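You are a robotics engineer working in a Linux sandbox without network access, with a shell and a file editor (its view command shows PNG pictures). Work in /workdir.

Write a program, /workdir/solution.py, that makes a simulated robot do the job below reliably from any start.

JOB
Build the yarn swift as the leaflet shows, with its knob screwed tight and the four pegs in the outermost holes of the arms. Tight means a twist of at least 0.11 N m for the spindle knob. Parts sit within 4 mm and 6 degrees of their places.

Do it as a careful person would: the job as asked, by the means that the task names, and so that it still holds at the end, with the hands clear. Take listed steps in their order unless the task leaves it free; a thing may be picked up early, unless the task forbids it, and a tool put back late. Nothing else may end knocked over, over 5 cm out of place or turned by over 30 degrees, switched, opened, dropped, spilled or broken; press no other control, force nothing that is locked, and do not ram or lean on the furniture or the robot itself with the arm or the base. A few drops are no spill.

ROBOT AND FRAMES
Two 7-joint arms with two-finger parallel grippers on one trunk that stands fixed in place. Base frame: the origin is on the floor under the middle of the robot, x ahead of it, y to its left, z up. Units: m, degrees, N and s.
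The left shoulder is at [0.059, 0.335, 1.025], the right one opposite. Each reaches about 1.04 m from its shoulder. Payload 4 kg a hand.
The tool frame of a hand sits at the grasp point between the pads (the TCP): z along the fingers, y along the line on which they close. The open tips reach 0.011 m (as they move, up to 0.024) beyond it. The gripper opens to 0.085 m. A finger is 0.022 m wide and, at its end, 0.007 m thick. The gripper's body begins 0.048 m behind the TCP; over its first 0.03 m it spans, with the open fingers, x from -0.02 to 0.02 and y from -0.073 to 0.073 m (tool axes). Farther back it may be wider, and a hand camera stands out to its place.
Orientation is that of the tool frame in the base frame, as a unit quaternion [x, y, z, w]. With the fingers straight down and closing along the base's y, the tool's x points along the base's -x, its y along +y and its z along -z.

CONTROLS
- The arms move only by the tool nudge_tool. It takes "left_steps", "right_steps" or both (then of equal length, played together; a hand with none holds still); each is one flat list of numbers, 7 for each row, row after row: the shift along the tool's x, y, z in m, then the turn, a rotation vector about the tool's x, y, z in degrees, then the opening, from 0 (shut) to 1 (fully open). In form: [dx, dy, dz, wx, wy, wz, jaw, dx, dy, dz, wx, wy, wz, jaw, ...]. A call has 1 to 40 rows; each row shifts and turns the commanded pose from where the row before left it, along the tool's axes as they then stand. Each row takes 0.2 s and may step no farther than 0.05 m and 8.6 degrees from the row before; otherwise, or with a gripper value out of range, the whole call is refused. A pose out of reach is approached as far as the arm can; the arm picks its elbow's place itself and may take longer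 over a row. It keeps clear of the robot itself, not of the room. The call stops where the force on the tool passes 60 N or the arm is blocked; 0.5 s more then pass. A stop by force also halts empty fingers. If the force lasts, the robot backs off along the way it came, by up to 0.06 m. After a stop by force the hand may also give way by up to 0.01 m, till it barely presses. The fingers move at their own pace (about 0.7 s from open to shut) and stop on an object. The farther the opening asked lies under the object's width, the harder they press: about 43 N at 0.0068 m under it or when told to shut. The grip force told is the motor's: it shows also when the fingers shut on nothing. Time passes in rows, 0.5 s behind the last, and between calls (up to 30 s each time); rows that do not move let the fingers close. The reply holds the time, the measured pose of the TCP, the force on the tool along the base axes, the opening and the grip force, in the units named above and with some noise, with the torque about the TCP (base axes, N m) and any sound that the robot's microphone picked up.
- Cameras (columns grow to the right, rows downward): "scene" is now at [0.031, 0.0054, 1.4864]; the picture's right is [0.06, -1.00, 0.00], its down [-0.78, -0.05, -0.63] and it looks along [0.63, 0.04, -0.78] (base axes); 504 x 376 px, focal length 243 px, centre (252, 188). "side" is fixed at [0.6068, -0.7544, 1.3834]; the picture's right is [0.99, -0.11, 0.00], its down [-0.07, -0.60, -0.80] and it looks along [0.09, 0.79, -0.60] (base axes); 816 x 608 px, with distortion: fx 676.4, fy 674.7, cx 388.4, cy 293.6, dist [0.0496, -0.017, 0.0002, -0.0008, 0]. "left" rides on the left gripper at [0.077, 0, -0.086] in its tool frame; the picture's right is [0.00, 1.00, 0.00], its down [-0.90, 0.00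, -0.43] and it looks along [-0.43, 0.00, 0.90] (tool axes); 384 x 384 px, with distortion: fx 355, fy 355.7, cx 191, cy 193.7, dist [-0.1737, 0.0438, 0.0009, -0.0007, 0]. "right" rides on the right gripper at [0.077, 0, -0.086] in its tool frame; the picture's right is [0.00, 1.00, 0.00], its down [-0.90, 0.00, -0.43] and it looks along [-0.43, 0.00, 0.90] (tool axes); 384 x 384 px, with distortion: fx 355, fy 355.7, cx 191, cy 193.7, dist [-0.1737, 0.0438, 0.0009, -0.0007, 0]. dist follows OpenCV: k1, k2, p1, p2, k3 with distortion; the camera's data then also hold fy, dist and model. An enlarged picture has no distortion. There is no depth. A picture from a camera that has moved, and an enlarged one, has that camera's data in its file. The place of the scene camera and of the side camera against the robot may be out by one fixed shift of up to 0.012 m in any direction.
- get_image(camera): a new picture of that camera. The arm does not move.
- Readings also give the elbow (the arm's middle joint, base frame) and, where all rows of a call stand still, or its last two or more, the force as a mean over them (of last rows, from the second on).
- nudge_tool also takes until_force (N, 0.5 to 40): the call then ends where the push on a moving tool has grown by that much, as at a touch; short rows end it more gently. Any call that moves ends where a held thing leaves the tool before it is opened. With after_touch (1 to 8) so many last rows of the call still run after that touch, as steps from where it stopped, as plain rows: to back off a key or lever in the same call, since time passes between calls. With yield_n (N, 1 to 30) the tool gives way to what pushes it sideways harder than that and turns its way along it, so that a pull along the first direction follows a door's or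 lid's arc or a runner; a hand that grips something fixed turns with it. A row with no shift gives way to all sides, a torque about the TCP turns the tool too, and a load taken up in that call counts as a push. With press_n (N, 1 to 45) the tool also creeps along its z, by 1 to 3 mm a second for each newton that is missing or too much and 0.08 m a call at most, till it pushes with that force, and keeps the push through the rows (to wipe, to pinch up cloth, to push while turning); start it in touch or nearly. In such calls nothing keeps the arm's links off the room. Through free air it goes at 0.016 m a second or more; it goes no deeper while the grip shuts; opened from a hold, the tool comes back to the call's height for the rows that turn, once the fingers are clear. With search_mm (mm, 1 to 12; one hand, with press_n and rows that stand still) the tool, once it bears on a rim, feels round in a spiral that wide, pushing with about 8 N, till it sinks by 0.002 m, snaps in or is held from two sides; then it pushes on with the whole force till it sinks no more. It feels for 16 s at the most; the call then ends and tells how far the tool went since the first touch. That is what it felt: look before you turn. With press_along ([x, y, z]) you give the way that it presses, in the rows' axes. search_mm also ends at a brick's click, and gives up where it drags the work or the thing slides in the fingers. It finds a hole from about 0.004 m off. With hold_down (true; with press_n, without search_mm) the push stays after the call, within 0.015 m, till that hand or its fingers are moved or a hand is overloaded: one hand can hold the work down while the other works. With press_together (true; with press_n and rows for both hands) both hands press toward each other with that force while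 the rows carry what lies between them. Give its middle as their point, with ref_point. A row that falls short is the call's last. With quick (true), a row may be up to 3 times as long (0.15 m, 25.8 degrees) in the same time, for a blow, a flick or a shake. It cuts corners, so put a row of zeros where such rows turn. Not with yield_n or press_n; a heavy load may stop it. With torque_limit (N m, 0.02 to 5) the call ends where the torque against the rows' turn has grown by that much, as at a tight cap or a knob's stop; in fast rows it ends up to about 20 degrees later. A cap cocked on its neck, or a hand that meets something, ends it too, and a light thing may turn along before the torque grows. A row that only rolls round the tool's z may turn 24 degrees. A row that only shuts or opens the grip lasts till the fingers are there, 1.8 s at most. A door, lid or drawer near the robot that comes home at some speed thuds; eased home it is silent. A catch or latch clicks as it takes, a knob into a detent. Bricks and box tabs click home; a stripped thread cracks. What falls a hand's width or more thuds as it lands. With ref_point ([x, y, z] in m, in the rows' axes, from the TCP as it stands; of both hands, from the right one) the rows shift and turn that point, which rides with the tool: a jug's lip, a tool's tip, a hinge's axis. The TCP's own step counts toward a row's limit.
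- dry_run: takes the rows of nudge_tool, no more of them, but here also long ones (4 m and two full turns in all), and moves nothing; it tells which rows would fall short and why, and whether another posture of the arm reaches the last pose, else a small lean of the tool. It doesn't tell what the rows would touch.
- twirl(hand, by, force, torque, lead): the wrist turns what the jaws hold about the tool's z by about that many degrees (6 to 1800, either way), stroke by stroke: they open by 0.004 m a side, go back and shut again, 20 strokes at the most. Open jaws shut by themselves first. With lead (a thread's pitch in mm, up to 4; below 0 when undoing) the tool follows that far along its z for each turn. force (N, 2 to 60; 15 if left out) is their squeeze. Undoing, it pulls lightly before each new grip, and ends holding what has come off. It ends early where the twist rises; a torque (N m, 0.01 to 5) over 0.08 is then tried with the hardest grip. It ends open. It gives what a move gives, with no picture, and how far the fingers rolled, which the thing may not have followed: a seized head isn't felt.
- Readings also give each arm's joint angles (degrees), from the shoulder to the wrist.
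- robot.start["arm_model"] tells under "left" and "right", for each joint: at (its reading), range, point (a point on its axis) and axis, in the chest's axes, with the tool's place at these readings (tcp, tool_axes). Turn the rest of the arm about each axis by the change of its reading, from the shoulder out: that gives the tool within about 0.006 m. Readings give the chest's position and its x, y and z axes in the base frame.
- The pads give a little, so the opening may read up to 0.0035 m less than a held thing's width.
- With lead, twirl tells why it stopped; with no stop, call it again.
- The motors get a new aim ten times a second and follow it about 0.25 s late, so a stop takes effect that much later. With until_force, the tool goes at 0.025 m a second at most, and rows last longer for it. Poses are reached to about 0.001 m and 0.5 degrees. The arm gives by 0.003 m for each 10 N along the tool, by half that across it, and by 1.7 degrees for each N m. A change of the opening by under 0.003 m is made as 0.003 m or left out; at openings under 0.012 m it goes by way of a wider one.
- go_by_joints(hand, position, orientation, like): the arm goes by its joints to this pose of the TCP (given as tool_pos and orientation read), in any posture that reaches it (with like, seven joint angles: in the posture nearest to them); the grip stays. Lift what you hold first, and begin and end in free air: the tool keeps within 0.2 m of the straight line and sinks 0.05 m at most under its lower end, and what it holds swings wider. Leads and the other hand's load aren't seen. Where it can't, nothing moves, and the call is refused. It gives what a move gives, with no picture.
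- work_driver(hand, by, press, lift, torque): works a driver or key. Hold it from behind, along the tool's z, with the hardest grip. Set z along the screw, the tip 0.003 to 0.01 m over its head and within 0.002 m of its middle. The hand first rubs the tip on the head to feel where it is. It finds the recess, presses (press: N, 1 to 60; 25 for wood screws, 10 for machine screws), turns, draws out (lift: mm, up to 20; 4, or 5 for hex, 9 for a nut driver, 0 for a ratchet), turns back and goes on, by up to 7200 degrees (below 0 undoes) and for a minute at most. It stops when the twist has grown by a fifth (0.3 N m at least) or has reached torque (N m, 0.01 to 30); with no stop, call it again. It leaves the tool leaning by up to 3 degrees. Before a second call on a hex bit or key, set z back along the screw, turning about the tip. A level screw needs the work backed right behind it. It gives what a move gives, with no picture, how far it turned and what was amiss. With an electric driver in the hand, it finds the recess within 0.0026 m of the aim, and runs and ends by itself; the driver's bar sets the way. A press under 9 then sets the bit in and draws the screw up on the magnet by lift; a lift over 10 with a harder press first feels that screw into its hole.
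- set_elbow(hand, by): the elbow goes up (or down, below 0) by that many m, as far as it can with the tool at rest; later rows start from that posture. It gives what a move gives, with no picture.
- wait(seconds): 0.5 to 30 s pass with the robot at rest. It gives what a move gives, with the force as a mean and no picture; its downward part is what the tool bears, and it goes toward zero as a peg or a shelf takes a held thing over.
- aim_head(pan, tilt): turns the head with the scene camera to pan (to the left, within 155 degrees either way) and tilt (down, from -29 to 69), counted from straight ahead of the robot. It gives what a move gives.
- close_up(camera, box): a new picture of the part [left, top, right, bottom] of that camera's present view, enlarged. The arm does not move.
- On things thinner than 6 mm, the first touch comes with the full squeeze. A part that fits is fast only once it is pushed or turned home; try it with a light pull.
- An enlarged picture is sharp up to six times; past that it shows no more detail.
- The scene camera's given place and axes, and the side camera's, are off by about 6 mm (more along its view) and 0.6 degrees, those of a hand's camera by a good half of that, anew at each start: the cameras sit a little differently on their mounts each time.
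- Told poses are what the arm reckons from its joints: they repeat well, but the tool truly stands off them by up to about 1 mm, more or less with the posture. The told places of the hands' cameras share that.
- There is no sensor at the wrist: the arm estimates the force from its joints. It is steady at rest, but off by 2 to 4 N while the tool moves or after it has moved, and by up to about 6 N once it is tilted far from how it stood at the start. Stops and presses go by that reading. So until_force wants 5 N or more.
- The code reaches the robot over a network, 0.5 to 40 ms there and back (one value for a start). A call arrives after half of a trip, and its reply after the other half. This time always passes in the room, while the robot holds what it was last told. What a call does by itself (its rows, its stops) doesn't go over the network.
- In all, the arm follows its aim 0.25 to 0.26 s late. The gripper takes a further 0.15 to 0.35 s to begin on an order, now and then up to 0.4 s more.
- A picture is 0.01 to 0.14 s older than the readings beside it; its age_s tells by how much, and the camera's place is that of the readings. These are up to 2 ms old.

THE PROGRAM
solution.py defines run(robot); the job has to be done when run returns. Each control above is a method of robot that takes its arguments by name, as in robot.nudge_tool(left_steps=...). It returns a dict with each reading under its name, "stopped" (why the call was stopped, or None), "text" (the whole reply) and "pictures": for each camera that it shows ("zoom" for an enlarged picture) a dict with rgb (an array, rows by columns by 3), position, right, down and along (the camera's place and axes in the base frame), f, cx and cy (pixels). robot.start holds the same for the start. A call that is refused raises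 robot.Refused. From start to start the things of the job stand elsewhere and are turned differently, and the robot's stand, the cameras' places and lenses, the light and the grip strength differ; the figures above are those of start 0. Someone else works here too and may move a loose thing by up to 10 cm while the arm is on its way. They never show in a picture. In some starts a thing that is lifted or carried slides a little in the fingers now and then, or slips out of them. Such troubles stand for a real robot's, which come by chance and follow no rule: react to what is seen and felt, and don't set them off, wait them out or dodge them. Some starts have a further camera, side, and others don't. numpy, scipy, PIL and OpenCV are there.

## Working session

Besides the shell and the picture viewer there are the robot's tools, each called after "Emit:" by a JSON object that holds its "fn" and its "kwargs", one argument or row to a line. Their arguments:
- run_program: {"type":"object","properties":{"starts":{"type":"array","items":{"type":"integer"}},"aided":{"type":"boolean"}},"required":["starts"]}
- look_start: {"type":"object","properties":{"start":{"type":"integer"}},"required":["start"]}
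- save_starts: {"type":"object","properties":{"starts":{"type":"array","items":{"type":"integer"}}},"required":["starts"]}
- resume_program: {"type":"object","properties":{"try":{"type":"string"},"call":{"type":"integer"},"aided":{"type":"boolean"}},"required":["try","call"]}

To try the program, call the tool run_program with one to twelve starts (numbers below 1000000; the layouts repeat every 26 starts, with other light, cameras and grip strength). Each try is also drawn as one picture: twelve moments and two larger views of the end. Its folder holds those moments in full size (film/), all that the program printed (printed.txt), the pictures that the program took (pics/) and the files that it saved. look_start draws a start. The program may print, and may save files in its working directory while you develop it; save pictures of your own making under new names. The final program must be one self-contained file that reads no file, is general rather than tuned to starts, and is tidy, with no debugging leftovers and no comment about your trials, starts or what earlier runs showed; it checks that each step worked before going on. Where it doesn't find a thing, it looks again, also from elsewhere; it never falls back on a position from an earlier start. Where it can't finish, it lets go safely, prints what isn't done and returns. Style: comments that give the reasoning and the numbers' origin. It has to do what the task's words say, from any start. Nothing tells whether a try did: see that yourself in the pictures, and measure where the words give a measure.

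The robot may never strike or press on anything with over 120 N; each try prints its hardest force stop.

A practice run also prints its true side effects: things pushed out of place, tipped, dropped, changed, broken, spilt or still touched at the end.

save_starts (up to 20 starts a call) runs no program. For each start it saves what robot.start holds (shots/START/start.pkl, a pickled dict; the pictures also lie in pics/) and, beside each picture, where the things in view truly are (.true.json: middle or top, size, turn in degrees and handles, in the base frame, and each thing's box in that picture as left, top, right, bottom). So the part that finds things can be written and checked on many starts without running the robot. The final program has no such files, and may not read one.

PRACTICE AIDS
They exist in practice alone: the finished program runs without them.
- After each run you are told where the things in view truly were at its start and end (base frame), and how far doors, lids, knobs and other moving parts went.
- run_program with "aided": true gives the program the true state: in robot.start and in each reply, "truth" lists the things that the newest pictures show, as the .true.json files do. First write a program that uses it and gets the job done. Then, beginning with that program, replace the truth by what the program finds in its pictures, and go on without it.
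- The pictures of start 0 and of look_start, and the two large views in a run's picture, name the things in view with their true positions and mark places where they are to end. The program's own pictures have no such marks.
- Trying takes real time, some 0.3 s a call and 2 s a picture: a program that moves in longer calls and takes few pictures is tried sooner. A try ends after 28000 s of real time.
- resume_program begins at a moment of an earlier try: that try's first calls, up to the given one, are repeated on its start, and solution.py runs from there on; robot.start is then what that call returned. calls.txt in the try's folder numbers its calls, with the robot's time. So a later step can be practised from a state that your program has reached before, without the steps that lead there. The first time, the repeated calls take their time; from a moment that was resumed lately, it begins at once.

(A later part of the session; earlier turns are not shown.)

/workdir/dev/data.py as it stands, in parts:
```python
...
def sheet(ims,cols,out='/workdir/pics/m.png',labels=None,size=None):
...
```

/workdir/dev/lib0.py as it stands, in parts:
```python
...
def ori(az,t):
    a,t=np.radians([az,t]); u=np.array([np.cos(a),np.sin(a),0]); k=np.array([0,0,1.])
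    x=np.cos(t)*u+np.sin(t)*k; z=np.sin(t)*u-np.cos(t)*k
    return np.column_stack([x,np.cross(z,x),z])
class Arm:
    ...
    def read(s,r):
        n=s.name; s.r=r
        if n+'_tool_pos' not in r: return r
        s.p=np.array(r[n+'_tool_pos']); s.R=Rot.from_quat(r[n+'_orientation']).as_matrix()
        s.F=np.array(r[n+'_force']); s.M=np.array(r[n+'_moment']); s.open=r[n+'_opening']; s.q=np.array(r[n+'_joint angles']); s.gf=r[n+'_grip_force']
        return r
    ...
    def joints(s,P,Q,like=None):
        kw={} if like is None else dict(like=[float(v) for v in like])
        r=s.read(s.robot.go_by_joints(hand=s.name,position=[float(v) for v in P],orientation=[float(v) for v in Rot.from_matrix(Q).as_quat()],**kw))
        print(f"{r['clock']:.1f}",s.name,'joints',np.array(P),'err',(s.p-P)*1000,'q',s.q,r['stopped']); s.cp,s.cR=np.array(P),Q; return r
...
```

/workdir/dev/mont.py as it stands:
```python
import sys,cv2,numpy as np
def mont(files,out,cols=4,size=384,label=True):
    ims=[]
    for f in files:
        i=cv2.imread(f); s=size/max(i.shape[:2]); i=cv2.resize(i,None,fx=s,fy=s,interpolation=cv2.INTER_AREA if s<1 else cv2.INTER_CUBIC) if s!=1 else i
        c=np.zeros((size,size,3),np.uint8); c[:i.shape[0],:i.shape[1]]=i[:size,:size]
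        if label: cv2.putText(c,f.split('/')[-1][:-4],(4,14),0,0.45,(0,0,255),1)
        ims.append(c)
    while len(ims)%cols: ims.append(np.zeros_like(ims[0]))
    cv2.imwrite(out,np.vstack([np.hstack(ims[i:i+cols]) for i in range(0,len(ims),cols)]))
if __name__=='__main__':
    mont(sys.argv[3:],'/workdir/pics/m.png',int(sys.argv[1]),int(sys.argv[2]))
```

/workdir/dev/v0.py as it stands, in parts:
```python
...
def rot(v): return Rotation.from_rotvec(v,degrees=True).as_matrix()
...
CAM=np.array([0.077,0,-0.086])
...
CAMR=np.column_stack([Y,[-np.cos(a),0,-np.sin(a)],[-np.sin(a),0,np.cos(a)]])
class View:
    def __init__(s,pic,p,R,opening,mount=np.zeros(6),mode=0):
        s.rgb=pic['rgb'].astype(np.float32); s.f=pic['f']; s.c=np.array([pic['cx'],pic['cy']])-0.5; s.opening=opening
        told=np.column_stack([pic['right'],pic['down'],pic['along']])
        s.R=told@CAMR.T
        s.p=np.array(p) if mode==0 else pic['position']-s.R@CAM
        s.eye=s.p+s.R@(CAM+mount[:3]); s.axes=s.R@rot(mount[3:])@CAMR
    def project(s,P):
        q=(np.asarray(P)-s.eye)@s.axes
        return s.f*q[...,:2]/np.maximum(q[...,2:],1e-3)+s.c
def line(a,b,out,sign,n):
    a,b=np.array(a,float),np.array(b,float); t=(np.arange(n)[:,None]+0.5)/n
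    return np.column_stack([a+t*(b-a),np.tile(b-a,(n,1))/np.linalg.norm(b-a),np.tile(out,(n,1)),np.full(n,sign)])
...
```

View /workdir/pics/m.png

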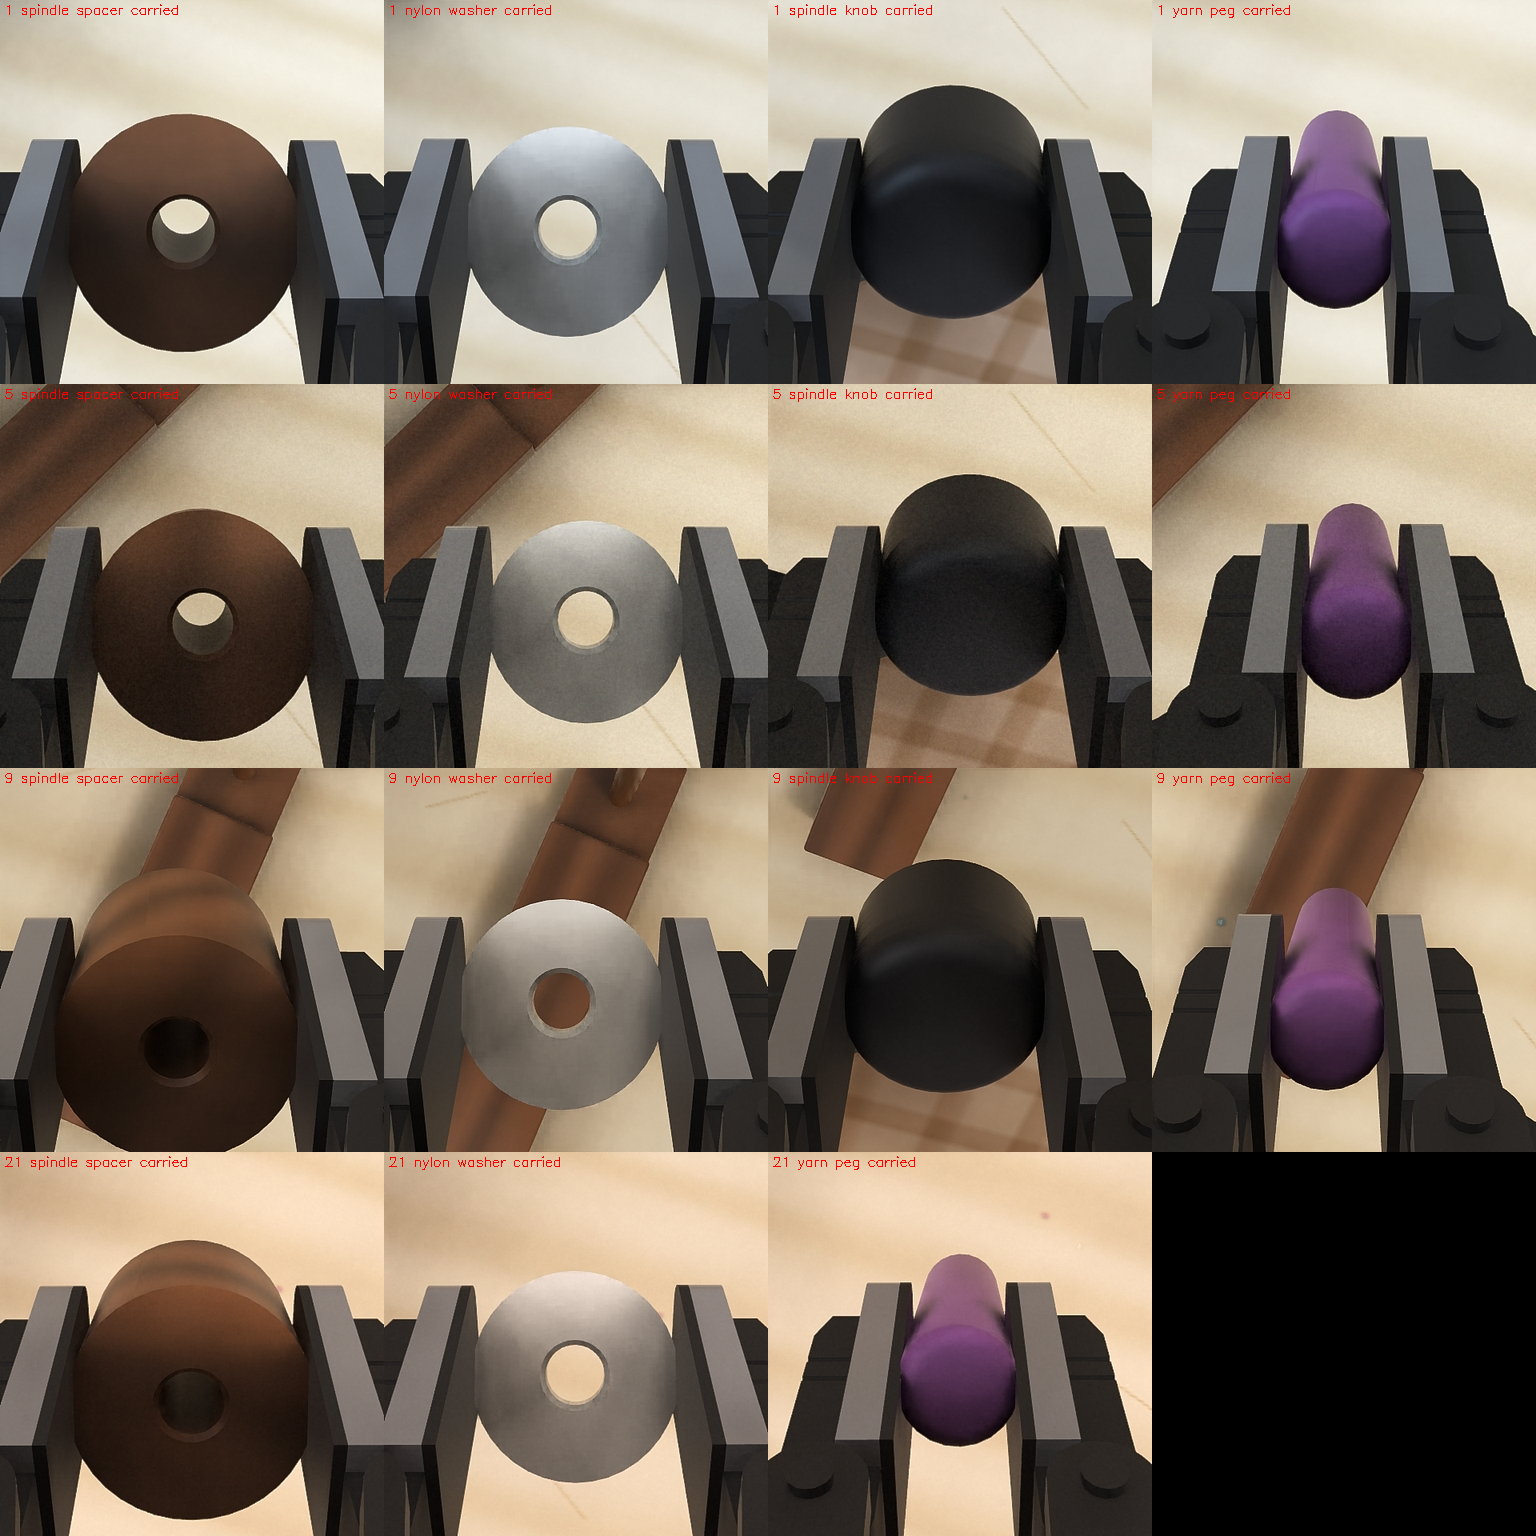

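```bash
cd /workdir && python3 dev/mont.py 6 300 runs/006_start0/pics/*zoom.png runs/010_start0/pics/1[68]*zoom.png
```

```text
(no output)
```

View /workdir/pics/m.png

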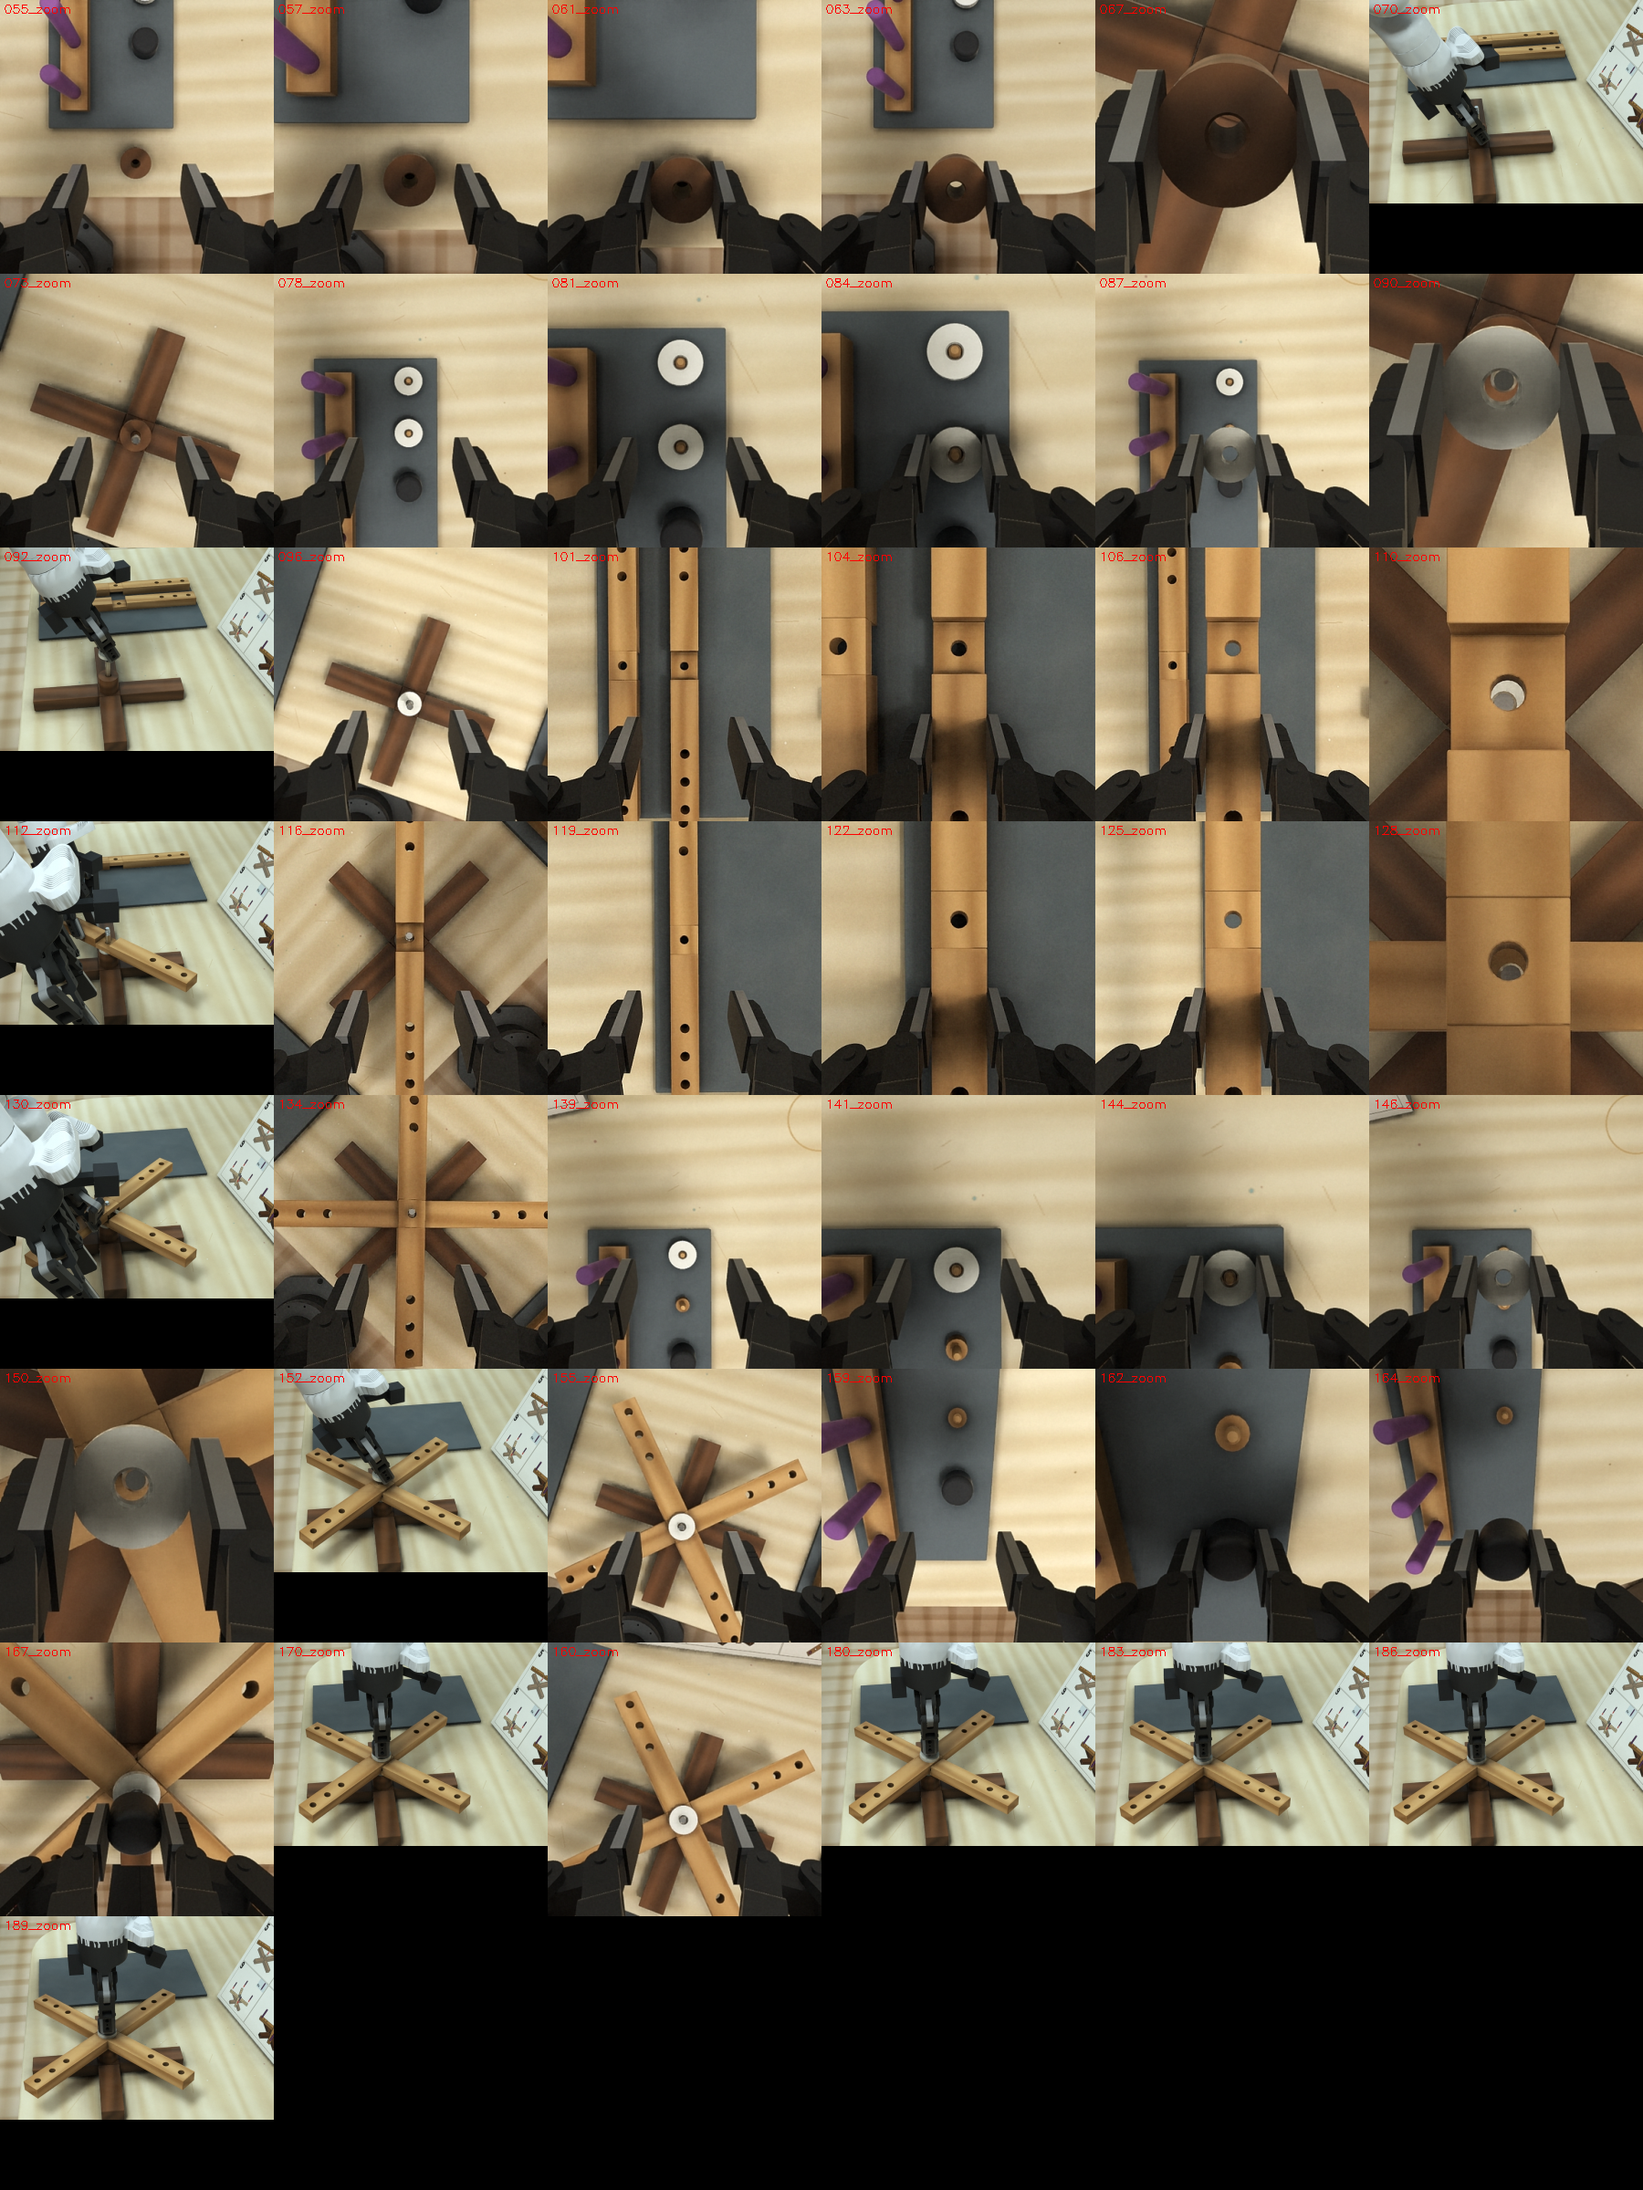

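```bash
cd /workdir/dev && cat > t4.py <<'E'
from v0 import *; from data import *; import pickle,collections
MM=pickle.load(open('mount3.pkl','rb'))
def feat(rgb):
    l=np.log(rgb+4); return np.stack([l[...,1],l[...,0]-l[...,1],l[...,2]-l[...,1]],-1)
S=collections.defaultdict(list); rng=np.random.default_rng(0)
for s in STARTS:
  for e in log(s):
    if e['tag']!='over': continue
    v=View(e['pic'],e['p'],e['R'],e['open'],MM[s,e['hand']]); F=feat(cv2.GaussianBlur(v.rgb,(0,0),0.7))
    A=F[:330].reshape(-1,3); ref=np.median(A[A[:,0]>np.percentile(A[:,0],45)],0); F=F-ref
    def add(k,P):
        uv=np.rint(v.project(P)).astype(int); ok=((uv>=0)&(uv<384)).all(1)&((uv[:,1]<240)|(abs(uv[:,0]-192)<95)); uv=uv[ok]
        if len(uv)>10: S[k].append(F[uv[:,1],uv[:,0]])
    r=rng.uniform(-1,1,(200,3))*[1,1,0]
    S['table'].append(F[60:240,:][F[60:240,:,0]>-0.35][::50])
    for t in e['truth']:
        c=np.array([*t['centre'][:2],t['foot_top_z'][1]]); R=rot(t['yaw']*Z); n=t['name']
        if n=='swift arm': add(n,c+(r*[.085,.012,0])@R.T)
        elif 'foot' in n: c[2]=t['foot_top_z'][0]+.024; add('foot',c+(r*[.125,.015,0])@R.T)
        elif n=='yarn peg': add(n,c+r*.004-Z*.002)
        elif n in('nylon washer','spindle spacer','spindle knob'):
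            a=r[:,0]*np.pi; add(n,c+np.column_stack([np.cos(a),np.sin(a),0*a])*(.0105+.002*r[:,1:2]))
        elif n=='peg board': c[2]=.746; add('board',c+r*[.1,.008,0])
np.set_printoptions(precision=2)
for k,v in S.items():
    a=np.vstack(v); m=np.array([np.median(x,0) for x in v]); print('%-15s'%k,len(v),np.median(a,0),'sd',a.std(0),'min',m.min(0),'max',m.max(0))
E
python3 t4.py
```

```text
table           40 [-0.03  0.01 -0.01] sd [0.11 0.03 0.05] min [-0.06 -0.01 -0.02] max [0.02 0.01 0.01]
foot            52 [-1.03  0.26 -0.13] sd [0.19 0.05 0.06] min [-1.32  0.12 -0.19] max [-0.73  0.33  0.04]
swift arm       22 [-0.25  0.17 -0.23] sd [0.21 0.04 0.05] min [-0.37  0.13 -0.29] max [-0.12  0.21 -0.16]
spindle spacer  10 [-0.89  0.3  -0.18] sd [0.11 0.03 0.04] min [-0.95  0.27 -0.25] max [-0.81  0.36 -0.14]
nylon washer    23 [ 0.15 -0.07  0.13] sd [0.06 0.01 0.01] min [-0.03 -0.08  0.11] max [ 0.22 -0.05  0.15]
yarn peg        43 [-0.83  0.39  0.7 ] sd [0.12 0.02 0.03] min [-1.12  0.34  0.65] max [-0.69  0.41  0.73]
spindle knob    10 [-1.34 -0.07  0.19] sd [0.09 0.02 0.02] min [-1.46 -0.09  0.17] max [-1.28 -0.05  0.21]
board           14 [-0.81 -0.13  0.21] sd [0.16 0.1  0.09] min [-1.09 -0.15  0.19] max [-0.73 -0.11  0.22]
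```

```bash
cd /workdir && grep -l "0.0003\|0.0002\|0.00025" dev/e*.py; cat dev/e4.py | head -40; for d in runs/007_start0 runs/008_start0; do echo $d; head -c 2500 $d/printed.txt; done
```

```text
dev/e4.py
def run(robot):
    A=Arm(robot,'left'); P=np.array([0.6051,0.0479,0.93]); Q=ori(-30,25)
    log=[]
    def raw(d,w=(0,0,0),n=1,**kw):
        A.read(robot.nudge_tool(left_steps=[float(v) for v in [*(A.R.T@np.array(d)/n),*(A.R.T@np.array(w)/n),A.jaw]*n],**kw))
        log.append([*((A.p-P)*1000),*Rot.from_matrix(A.R@Q.T).as_rotvec(degrees=True),*A.q])
    A.go(P,Q)
    for ax in range(3):
        for sg in (1,-1):
            for i in range(15): raw(np.eye(3)[ax]*0.0002*sg)
    for ax in range(3):
        for sg in (1,-1):
            for i in range(10): raw([0,0,0],np.eye(3)[ax]*0.15*sg)
    np.save('log.npy',np.array(log))
runs/007_start0
61.0 left go [ 0.6051 -0.0479  0.93  ] err mm [-0.3  0.8  0. ] deg 0.12 F [-1.4 -0.7  0.9] open 0.0601 q [ 55.3  55.7  27.1  46.6   3.   78.4 -85.4]
arrive 61.0 [-0.3  0.8  0. ] [ 0.05 -0.1   0.03] [-1.4 -0.7  0.9]
wait 62.0 [-0.2  0.7  0.2] [ 0.05 -0.1   0.03] [-1.  -0.5  0.4]
wait 63.0 [-0.2  0.7  0.3] [ 0.05 -0.1   0.03] [-1.1 -0.6  0.4]
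zero 63.8 [-0.2  0.7  0.3] [ 0.05 -0.1   0.03] [-1.1 -0.5  0.4]
zero 64.5 [-0.2  0.7  0.3] [ 0.05 -0.1   0.03] [-1.  -0.6  0.4]
zero 65.2 [-0.2  0.7  0.3] [ 0.05 -0.1   0.03] [-1.  -0.6  0.4]
corr 65.9 [ 0.2 -0.5 -0.2] [-0.05 -0.15  0.01] [-1.2 -0.7  1.2]
corr 66.7 [0.1 0.4 0.4] [0.03 0.25 0.08] [-0.9 -0.7  1.4]
corr 67.4 [-0.4 -0.1 -0.4] [0.03 0.25 0.08] [-1.6 -2.   2.3]
corr 68.1 [ 0.6 -0.2 -0.1] [ 0.15 -0.33  0.06] [-1.  -1.3  1.8]
+.3x 68.8 [ 0.7 -0.2  0. ] [ 0.04 -0.38  0.03] [-1.  -1.2  1.8]
+.3x 69.6 [ 0.7 -0.1 -0.1] [ 0.04 -0.38  0.03] [-1.  -1.3  1.8]
+.3x 70.3 [ 1.6  0.1 -0.3] [ 0.04 -0.38  0.03] [-1.1 -0.9  1.2]
+.3x 71.0 [ 1.5  0.  -0.4] [ 0.04 -0.38  0.03] [-1.1 -1.   1.2]
-.3x 71.7 [ 1.5  0.  -0.3] [ 0.04 -0.38  0.03] [-1.1 -1.   1.3]
-.3x 72.5 [ 0.4 -0.1 -0.3] [ 0.04 -0.38  0.03] [-1.  -1.1  1.1]
-.3x 73.2 [ 0.5  0.  -0.2] [ 0.04 -0.38  0.03] [-0.9 -1.1  1.1]
-.3x 73.9 [ 0.5  0.  -0.3] [ 0.04 -0.38  0.03] [-1.  -1.1  1.1]
+.5y 74.6 [ 0.5  0.  -0.3] [ 0.04 -0.38  0.03] [-0.9 -1.1  1.1]
+.5y 75.4 [ 0.6  0.9 -0.2] [ 0.04 -0.38  0.03] [-1.2 -0.6  1.5]
+.5y 76.1 [ 0.6  0.9 -0.3] [ 0.04 -0.38  0.03] [-1.2 -0.6  1.4]
-.5y 76.8 [ 0.5  0.9 -0.3] [ 0.04 -0.38  0.03] [-1.2 -0.6  1.5]
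-.5y 77.5 [ 0.6  0.9 -0.3] [ 0.04 -0.38  0.03] [-1.2 -0.5  1.5]
-.5y 78.2 [ 0.7 -0.1 -0.1] [ 0.15 -0.33  0.06] [-1.4 -1.4  1.6]
-5z 79.2 [-0.2 -0.4 -5.3] [ 0.04 -0.38  0.03] [-1.7 -1.6  2.5]
-5z 80.1 [  0.7   0.2 -10.2] [ 0.15 -0.33  0.06] [-1.9 -1.5  1.8]
-5z 81.0 [  0.2  -0.6 -14.9] [ 0.15 -0.33  0.06] [-2.4 -1.9  1.3]
-5z 82.0 [  0.4  -0.7 -20.1] [ 0.04 -0.38  0.03] [-2.6 -2.2  0.8]
-10z f 83.3 [  0.5  -0.6 -31.4] [ 0.15 -0.33  0.06] [-2.3 -0.6  0.4]
-10z f 84.6 [ -0.3  -0.2 -40.6] [ 0.15 -0.33  0.06] [-2.3 -1.4  1. ]
-10z f 85.9 [  0.3  -0.5 -51.4] [ 0.15 -0.33  0.06] [-1.3 -0.2  0.6]
+50z 86.8 [ 0.4  0.6 -0.9] [ 0.11 -0.23  0.07] [ 0.  -1.6 -0.6]
wait 88.4 [ 0.3  0.1 -1.1] [ 0.15 -0.33  0.06] [ 0.  -1.7 -0.2]
[ 0.6277 -0.0261  1.039 ] [ 0.6284 -0.0244  1.0396] [ 0.0752  0.0007 -0.0862] [array([ 0.0003,  1.    , -0.0003]), array([-0.9023,  0.0001, -0.4311]), array([-0.4311,  0.0005,  0.9023])]
[0.901, 0.374, 0.203, -0.083]
every rowruns/008_start0
60.4 left go [0.6051 0.0479 0.93  ] err mm [-0.9  0.1  0.4] deg 0.26 F [0.8 0.1 0.4] open 0.0601 q [ 15.5  33.  -17.5  91.1  16.4  33.1 -10. ]
```

```bash
cd /workdir && python3 - <<'E'
import numpy as np
np.set_printoptions(precision=2,suppress=True,linewidth=170)
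a=np.load('runs/008_start0/log.npy')
for ax in range(3): print('axis',ax,a[30*ax:30*ax+30,ax])
print(a[:30:3,:6].T)
for ax in range(3): print('rot',ax,a[90+20*ax:110+20*ax,3+ax])
print(a[90:110:2,:6].T)
E
```

```text
axis 0 [-0.4  0.8  0.6  0.7  0.7  1.5  1.4  1.4  1.4  2.9  2.8  2.8  2.8  3.4  3.3  3.3  3.3  3.3  2.3  2.3  2.3  2.3  1.3  2.1  0.7  0.8  0.8  0.8  0.8 -0.3]
axis 1 [ 0.   1.1  1.   1.   1.   2.1  2.   2.   2.   2.   3.2  3.2  3.2  3.2  4.1  4.   2.9  3.   3.   3.   2.   2.1  2.1  2.1  2.1  1.1  1.1  1.1  1.1 -0.1]
axis 2 [-0.1  0.   1.3  1.3  1.2  1.2  1.2  2.   2.   1.9  1.9  3.   3.   2.9  2.9  2.9  2.9  2.9  2.9  2.   2.1  2.1  2.1  2.1  0.9  1.   1.   1.  -0.1 -0.1]
[[-0.4   0.7   1.4   2.9   2.8   3.3   2.3   2.3   0.7   0.8 ]
 [ 0.3   0.4   0.4   0.3   0.3   0.    0.1   0.2   0.    0.  ]
 [ 0.1  -0.2  -0.1   0.2   0.2   0.5   0.4   0.4  -0.1   0.  ]
 [ 0.27  0.24  0.24  0.24  0.24  0.24  0.27  0.24  0.27  0.24]
 [ 0.19  0.2   0.2   0.2   0.2   0.2   0.19  0.2   0.19  0.2 ]
 [ 0.14  0.25  0.25  0.25  0.25  0.25  0.14  0.25  0.14  0.25]]
rot 0 [ 0.24  0.24  0.24  0.75  0.73  0.73  0.73  1.33  1.33  1.33  1.33  1.33  1.33  0.83  0.94  0.94  0.45  0.45  0.45 -0.07]
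rot 1 [-0.09  0.39  0.39  0.39  0.39  0.94  0.91  0.91  1.53  1.39  1.39  1.39  0.91  0.91  0.91  0.42  0.39  0.42  0.42 -0.07]
rot 2 [0.16 0.16 0.65 0.65 0.65 1.13 1.13 1.13 1.51 1.62 1.62 1.62 1.13 1.13 1.13 0.54 0.65 0.65 0.16 0.16]
[[-0.2  -0.2  -0.1  -0.1  -0.2  -0.2  -0.2   0.1  -0.2  -0.1 ]
 [ 0.    0.    0.5   0.4   0.4   0.4   0.4   0.7   0.3   0.3 ]
 [-0.1  -0.1   0.    0.1   0.1   0.    0.    0.3   0.2   0.2 ]
 [ 0.24  0.24  0.73  0.73  1.33  1.33  1.33  0.94  0.45  0.45]
 [ 0.2   0.2   0.18  0.18 -0.35 -0.35 -0.35  0.01  0.03  0.03]
 [ 0.25  0.25  0.23  0.23  0.14  0.14  0.14  0.17  0.19  0.19]]
```

```bash
cd /workdir && cat > dev/e9.py <<'E'
def run(robot):
    np.set_printoptions(precision=2)
    A=Arm(robot,'left'); P=np.array([0.600,0.100,0.950]); Q=ori(0,25)
    A.joints(P,Q,[0,20,0,100,0,35,0])
    def err(tag,P,Q): print(tag,(A.p-P)*1000,Rot.from_matrix(A.R@Q.T).as_rotvec(degrees=True))
    def raw(row,n,**kw): A.read(robot.nudge_tool(left_steps=[float(v) for v in [*row,1]*n],**kw))
    raw([0]*6,1); err('zero',P,Q)
    for d in(0.00004,0.00014,0.00006):
        p=A.p; raw([0,d,0,0,0,0],40); print('shift',d*40e3,(A.p-p)*1000); raw([0,-d,0,0,0,0],40)
    for d in(0.04,0.14,0.014):
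        R=A.R; raw([0,0,0,0,d,0],40); print('turn',d*40,Rot.from_matrix(R.T@A.R).as_rotvec(degrees=True)); raw([0,0,0,0,-d,0],40)
    err('back',P,Q)
    for dx in(0.0003,0.0006,0.0009,0.0012,0.0015):
        A.read(robot.go_by_joints(hand='left',position=[0.6+dx,0.1-dx,0.95],orientation=Rot.from_matrix(Q).as_quat().tolist())); err('joints %.1f %.1f'%(dx*1000,A.r['clock']),P,Q)
    A.joints(P+0.03*Z,Q,A.q); cp,cR=P+0.03*Z,Q
    rng=np.random.default_rng(0)
    def go(P,Q,step=0.04,**kw):
        nonlocal cp,cR
        w=Rot.from_matrix(cR.T@Q).as_rotvec(degrees=True); n=max(1,int(np.ceil(max(np.linalg.norm(P-cp)/step,np.linalg.norm(w)/8)))); rows=[]; p0,R0=cp,cR
        for i in range(1,n+1):
            d=np.round(cR.T@(p0+(P-p0)*i/n-cp),4); t=np.round(Rot.from_matrix(cR.T@R0@Rot.from_rotvec(w*i/n,degrees=True).as_matrix()).as_rotvec(degrees=True),1)
            cp=cp+cR@d; cR=cR@Rot.from_rotvec(t,degrees=True).as_matrix(); rows+=[*d,*t,1]
        A.read(robot.nudge_tool(left_steps=[float(v) for v in rows],**kw))
    for i in range(8):
        P=np.round([rng.uniform(.55,.65),rng.uniform(0,.3),rng.uniform(.9,1.0)],3); Q=ori(rng.integers(-60,30),rng.integers(15,30))
        go(P,Q); err('go',P,Q); raw([0]*6,2); err('   rest',P,Q)
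    for i in range(6):
        P=P-0.008*Z; go(P,Q,step=0.002,until_force=12); err('down',P,Q)
    np.save('x.npy',P); print(A.r['text'][-300:])
E
cat dev/lib0.py dev/e9.py > solution.py
```

```text
(no output)
```

Emit:
{"fn": "run_program", "kwargs": {
  "starts": [0],
  "aided": true
}}

```text
start 0: the program ran to its end; ended at 148 s after 42 calls; force stops 0; side effects: none; picture: runs/014_start0/film.png
truly, at the start (base frame, m): spindle foot middle [0.678, -0.037, 0.789], turned 156.0 degrees; cross foot middle [0.69, 0.225, 0.758], turned 1.0 degrees; spindle spacer middle [0.536, -0.324, 0.755], turned 141.0 degrees; nylon washer middle [0.735, -0.335, 0.757], turned -90.0 degrees; nylon washer middle [0.795, -0.335, 0.757], turned -90.0 degrees; swift arm middle [0.688, 0.293, 0.755], turned 1.0 degrees; swift arm middle [0.687, 0.359, 0.755], turned 1.0 degrees; yarn peg middle [0.615, -0.255, 0.792], turned -90.0 degrees; yarn peg middle [0.672, -0.255, 0.792], turned -90.0 degrees; yarn peg middle [0.729, -0.255, 0.792], turned -90.0 degrees; yarn peg middle [0.786, -0.255, 0.792], turned -90.0 degrees; spindle knob middle [0.672, -0.335, 0.757], turned 0.0 degrees; arm board middle [0.688, 0.293, 0.743], turned -89.0 degrees; peg board middle [0.7, -0.295, 0.751], turned -90.0 degrees
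truly, at the end (base frame, m): spindle foot middle [0.678, -0.037, 0.789], turned 156.0 degrees; cross foot middle [0.69, 0.225, 0.758], turned 1.0 degrees; spindle spacer middle [0.536, -0.324, 0.755], turned 141.0 degrees; nylon washer middle [0.735, -0.335, 0.757], turned -90.0 degrees; nylon washer middle [0.795, -0.335, 0.757], turned -90.0 degrees; swift arm middle [0.688, 0.293, 0.755], turned 1.0 degrees; swift arm middle [0.687, 0.359, 0.755], turned 1.0 degrees; yarn peg middle [0.615, -0.255, 0.792], turned -90.0 degrees; yarn peg middle [0.672, -0.255, 0.792], turned -90.0 degrees; yarn peg middle [0.729, -0.255, 0.792], turned -90.0 degrees; yarn peg middle [0.786, -0.255, 0.792], turned -90.0 degrees; spindle knob middle [0.672, -0.335, 0.757], turned 0.0 degrees; arm board middle [0.688, 0.293, 0.743], turned -89.0 degrees; peg board middle [0.7, -0.295, 0.751], turned -90.0 degrees
10.1 left joints [0.6  0.1  0.95] err [-0.4 -0.3 -0.1] q [ 34.8  28.4   8.2  93.2  13.1  37.  -37. ] None
zero [-0.4 -0.3 -0.1] [ 0.16 -0.07 -0.2 ]
shift 1.6 [0. 0. 0.]
shift 5.6 [ 0.2 -3.9  0. ]
shift 2.4 [ 0.1 -4.1 -0.1]
turn 1.6 [-0.31  1.64 -0.19]
turn 5.6000000000000005 [ 0.    5.67 -0.48]
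turn 0.56 [-0.11 -0.   -0.02]
back [ 0.2 -0.1 -0.1] [ 0.09 -0.07  0.14]
joints 0.3 113.8 [ 0.2 -0.1 -0.1] [ 0.09 -0.07  0.14]
joints 0.6 114.5 [ 0.2 -0.1 -0.1] [ 0.09 -0.07  0.14]
joints 0.9 115.3 [ 1.2 -1.3  0.2] [ 0.09 -0.07  0.14]
joints 1.2 116.0 [ 1.1 -1.2  0.2] [ 0.2  -0.07  0.16]
joints 1.5 116.7 [ 1.1 -1.2  0.3] [ 0.09 -0.07  0.14]
117.7 left joints [0.6  0.1  0.98] err [0.  0.2 0.1] q [ 34.5  26.5   7.8  90.2  12.4  41.9 -36.1] None
go [0.3 0.4 0. ] [-0.23 -0.23  0.1 ]
   rest [-0.1 -0.1  0.2] [-0.23 -0.23  0.1 ]
go [0.  0.2 0.1] [-0.2  -0.12  0.2 ]
   rest [0.  0.4 0. ] [-0.04 -0.2   0.11]
go [ 0.3 -0.8  0.2] [ 0.21 -0.06  0.14]
   rest [ 0.4 -0.7 -0.1] [ 0.07 -0.06  0.36]
go [ 0.2 -0.9 -0.3] [0.15 0.06 0.07]
   rest [-0.1 -0.1  0. ] [-0.06  0.04 -0.09]
go [ 0.1 -1.1 -0.7] [0.21 0.01 0.09]
   rest [ 0.   0.  -0.5] [0.21 0.01 0.09]
go [-0.1  1.1  0.1] [ 0.21 -0.29  0.26]
   rest [-0.3  0.1  0. ] [ 0.14 -0.17  0.12]
go [ 0.3 -0.1  0.5] [-0.23 -0.02 -0.09]
   rest [ 0.  -0.1  0. ] [-0.06 -0.11 -0.28]
go [-0.3  0.9 -0.3] [-0.14 -0.04 -0.23]
   rest [-0.2  0.3  0.2] [-0.14 -0.04 -0.23]
down [ 0.1  0.4 -0.3] [-0.16 -0.04 -0.12]
down [-0.2  0.4 -0.7] [-0.25  0.07 -0.25]
down [-0.2  0.1 -0.3] [-0.25  0.07 -0.25]
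down [ 0.1  0.  -0.3] [-0.14 -0.04 -0.23]
down [-0.3  0.1 -0.4] [-0.14 -0.04 -0.23]
down [-0.2 -0.1  0. ] [-0.25  0.07 -0.25]
.0
right_joint angles: [-45.0, 32.5, -83.5, 86.0, 32.3, 89.9, 142.6]
right_elbow: [0.208, -0.4938, 1.3829]
left joints allow a turn about the tool's z of: [240.0, -200.0]
chest position: [0.0, 0.0001, 1.0247]
chest axes: [[1.0, 0.0, 0.0], [0.0, 1.0, 0.0], [0.0, 0.0, 1.0]]
head pan, tilt: [3.6, 51.2]
```

```bash
cd /workdir/dev && python3 - <<'E'
from v0 import *; from data import *
np.set_printoptions(precision=2)
for s in STARTS:
    L=log(s); o=[]
    for h in('left','right'):
        r=[]
        for e in L:
            if e['hand']!=h: continue
            c=e['pic']; Rc=np.column_stack([c['right'],c['down'],c['along']])@CAMR.T
            r.append(np.r_[Rotation.from_matrix(Rc@e['R'].T).as_rotvec(degrees=True),(c['position']-e['p']-e['R']@CAM)*1000])
        o+=[np.mean(r,0),np.std(r,0)[:3]]
    print(s,*o)
E
sed -e 's/s.R=told@CAMR.T/s.R=told@CAMR.T if mode==0 else R/; s/s.p=np.array(p) if mode==0 else .*/s.p=np.array(p)/' v0.py > v0b.py; sed 's/from v0 import/from v0b import/' t3.py > t3b.py; python3 t3b.py | grep -A1 mean
```

```text
1 [ 0.04  0.04  0.07  0.77 -0.44 -0.31] [0.05 0.04 0.03] [ 0.05  0.03  0.04 -1.29  0.44  0.38] [0.03 0.04 0.04]
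2 [ 0.09  0.07  0.11  1.13  0.19 -0.36] [0.04 0.04 0.06] [ 0.08  0.06  0.1  -1.62 -0.12  0.48] [0.04 0.05 0.05]
5 [-0.04  0.05 -0.01  0.2  -1.02 -0.27] [0.03 0.05 0.05] [-0.04  0.03 -0.03 -0.65  1.1   0.45] [0.05 0.04 0.05]
6 [-0.07  0.04  0.    1.4   0.8  -0.37] [0.05 0.06 0.05] [-0.05  0.05  0.01 -1.8  -0.53  0.53] [0.04 0.05 0.06]
8 [-0.02  0.06  0.03  0.59 -0.98 -0.34] [0.04 0.05 0.05] [ 0.02  0.07  0.05 -0.99  1.06  0.41] [0.04 0.04 0.04]
9 [ 0.01  0.08 -0.12  0.26  1.02 -0.34] [0.06 0.05 0.05] [ 0.03  0.05 -0.11 -0.8  -1.06  0.41] [0.04 0.03 0.05]
11 [-0.04  0.03 -0.02  0.94 -0.33 -0.24] [0.07 0.05 0.06] [-0.01  0.02 -0.01 -1.38  0.46  0.39] [0.05 0.04 0.05]
15 [ 0.02 -0.01 -0.06  0.38 -1.39 -0.38] [0.05 0.06 0.06] [ 0.01 -0.01 -0.07 -0.71  1.63  0.48] [0.04 0.05 0.05]
18 [-0.06 -0.01  0.05 -0.86 -1.08 -0.26] [0.03 0.04 0.06] [-0.06 -0.01  0.05  0.44  1.14  0.39] [0.05 0.05 0.05]
21 [-0.01 -0.01  0.02 -1.51  0.07 -0.3 ] [0.05 0.05 0.04] [ 0.01 -0.03  0.02  1.12 -0.16  0.44] [0.04 0.04 0.07]
over mean [-0.53  0.21  0.34 -0.32  0.18  0.41 -0.19 -0.11  0.94  0.18] 
   sd [0.54 0.59 0.42 0.51 0.6  0.41 0.39 0.21 0.09 0.06]
--
far mean [-0.4  -0.01  0.52 -0.32 -0.05  0.52  0.07  0.19  1.    0.2 ] 
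   sd [0.55 0.57 0.4  0.53 0.62 0.39 0.12 0.11 0.   0.02]
--
near mean [-0.52  0.28  0.53 -0.48  0.28  0.45  0.04  0.18  0.91  0.21] 
   sd [1.11 0.92 0.54 1.07 0.94 0.53 0.13 0.22 0.08 0.04]
```

```bash
cd /workdir/dev && python3 - <<'E'
from v0 import *; from data import *; import pickle
MM=pickle.load(open('mount3.pkl','rb')); ims=[]
for s in STARTS[:8]:
  for e in log(s):
    if e['tag']=='spindle foot near':
        v=View(e['pic'],e['p'],e['R'],e['open'],MM[s,e['hand']]); t=[t for t in e['truth'] if t['name']=='spindle foot'][0]
        c=np.array([*t['centre'][:2],0.838]); u=v.project(c); k=6
        im=cv2.warpAffine(e['pic']['rgb'],np.array([[k,0,160-k*u[0]],[0,k,140-k*u[1]]]),(320,320),flags=cv2.INTER_CUBIC)
        sc=v.f/((c-v.eye)@v.axes[:,2])*k/1000; cv2.line(im,(10,310),(10+int(8*sc),310),(255,0,0),2); ims.append(im)
sheet(ims,4)
E
```

```text
(no output)
```

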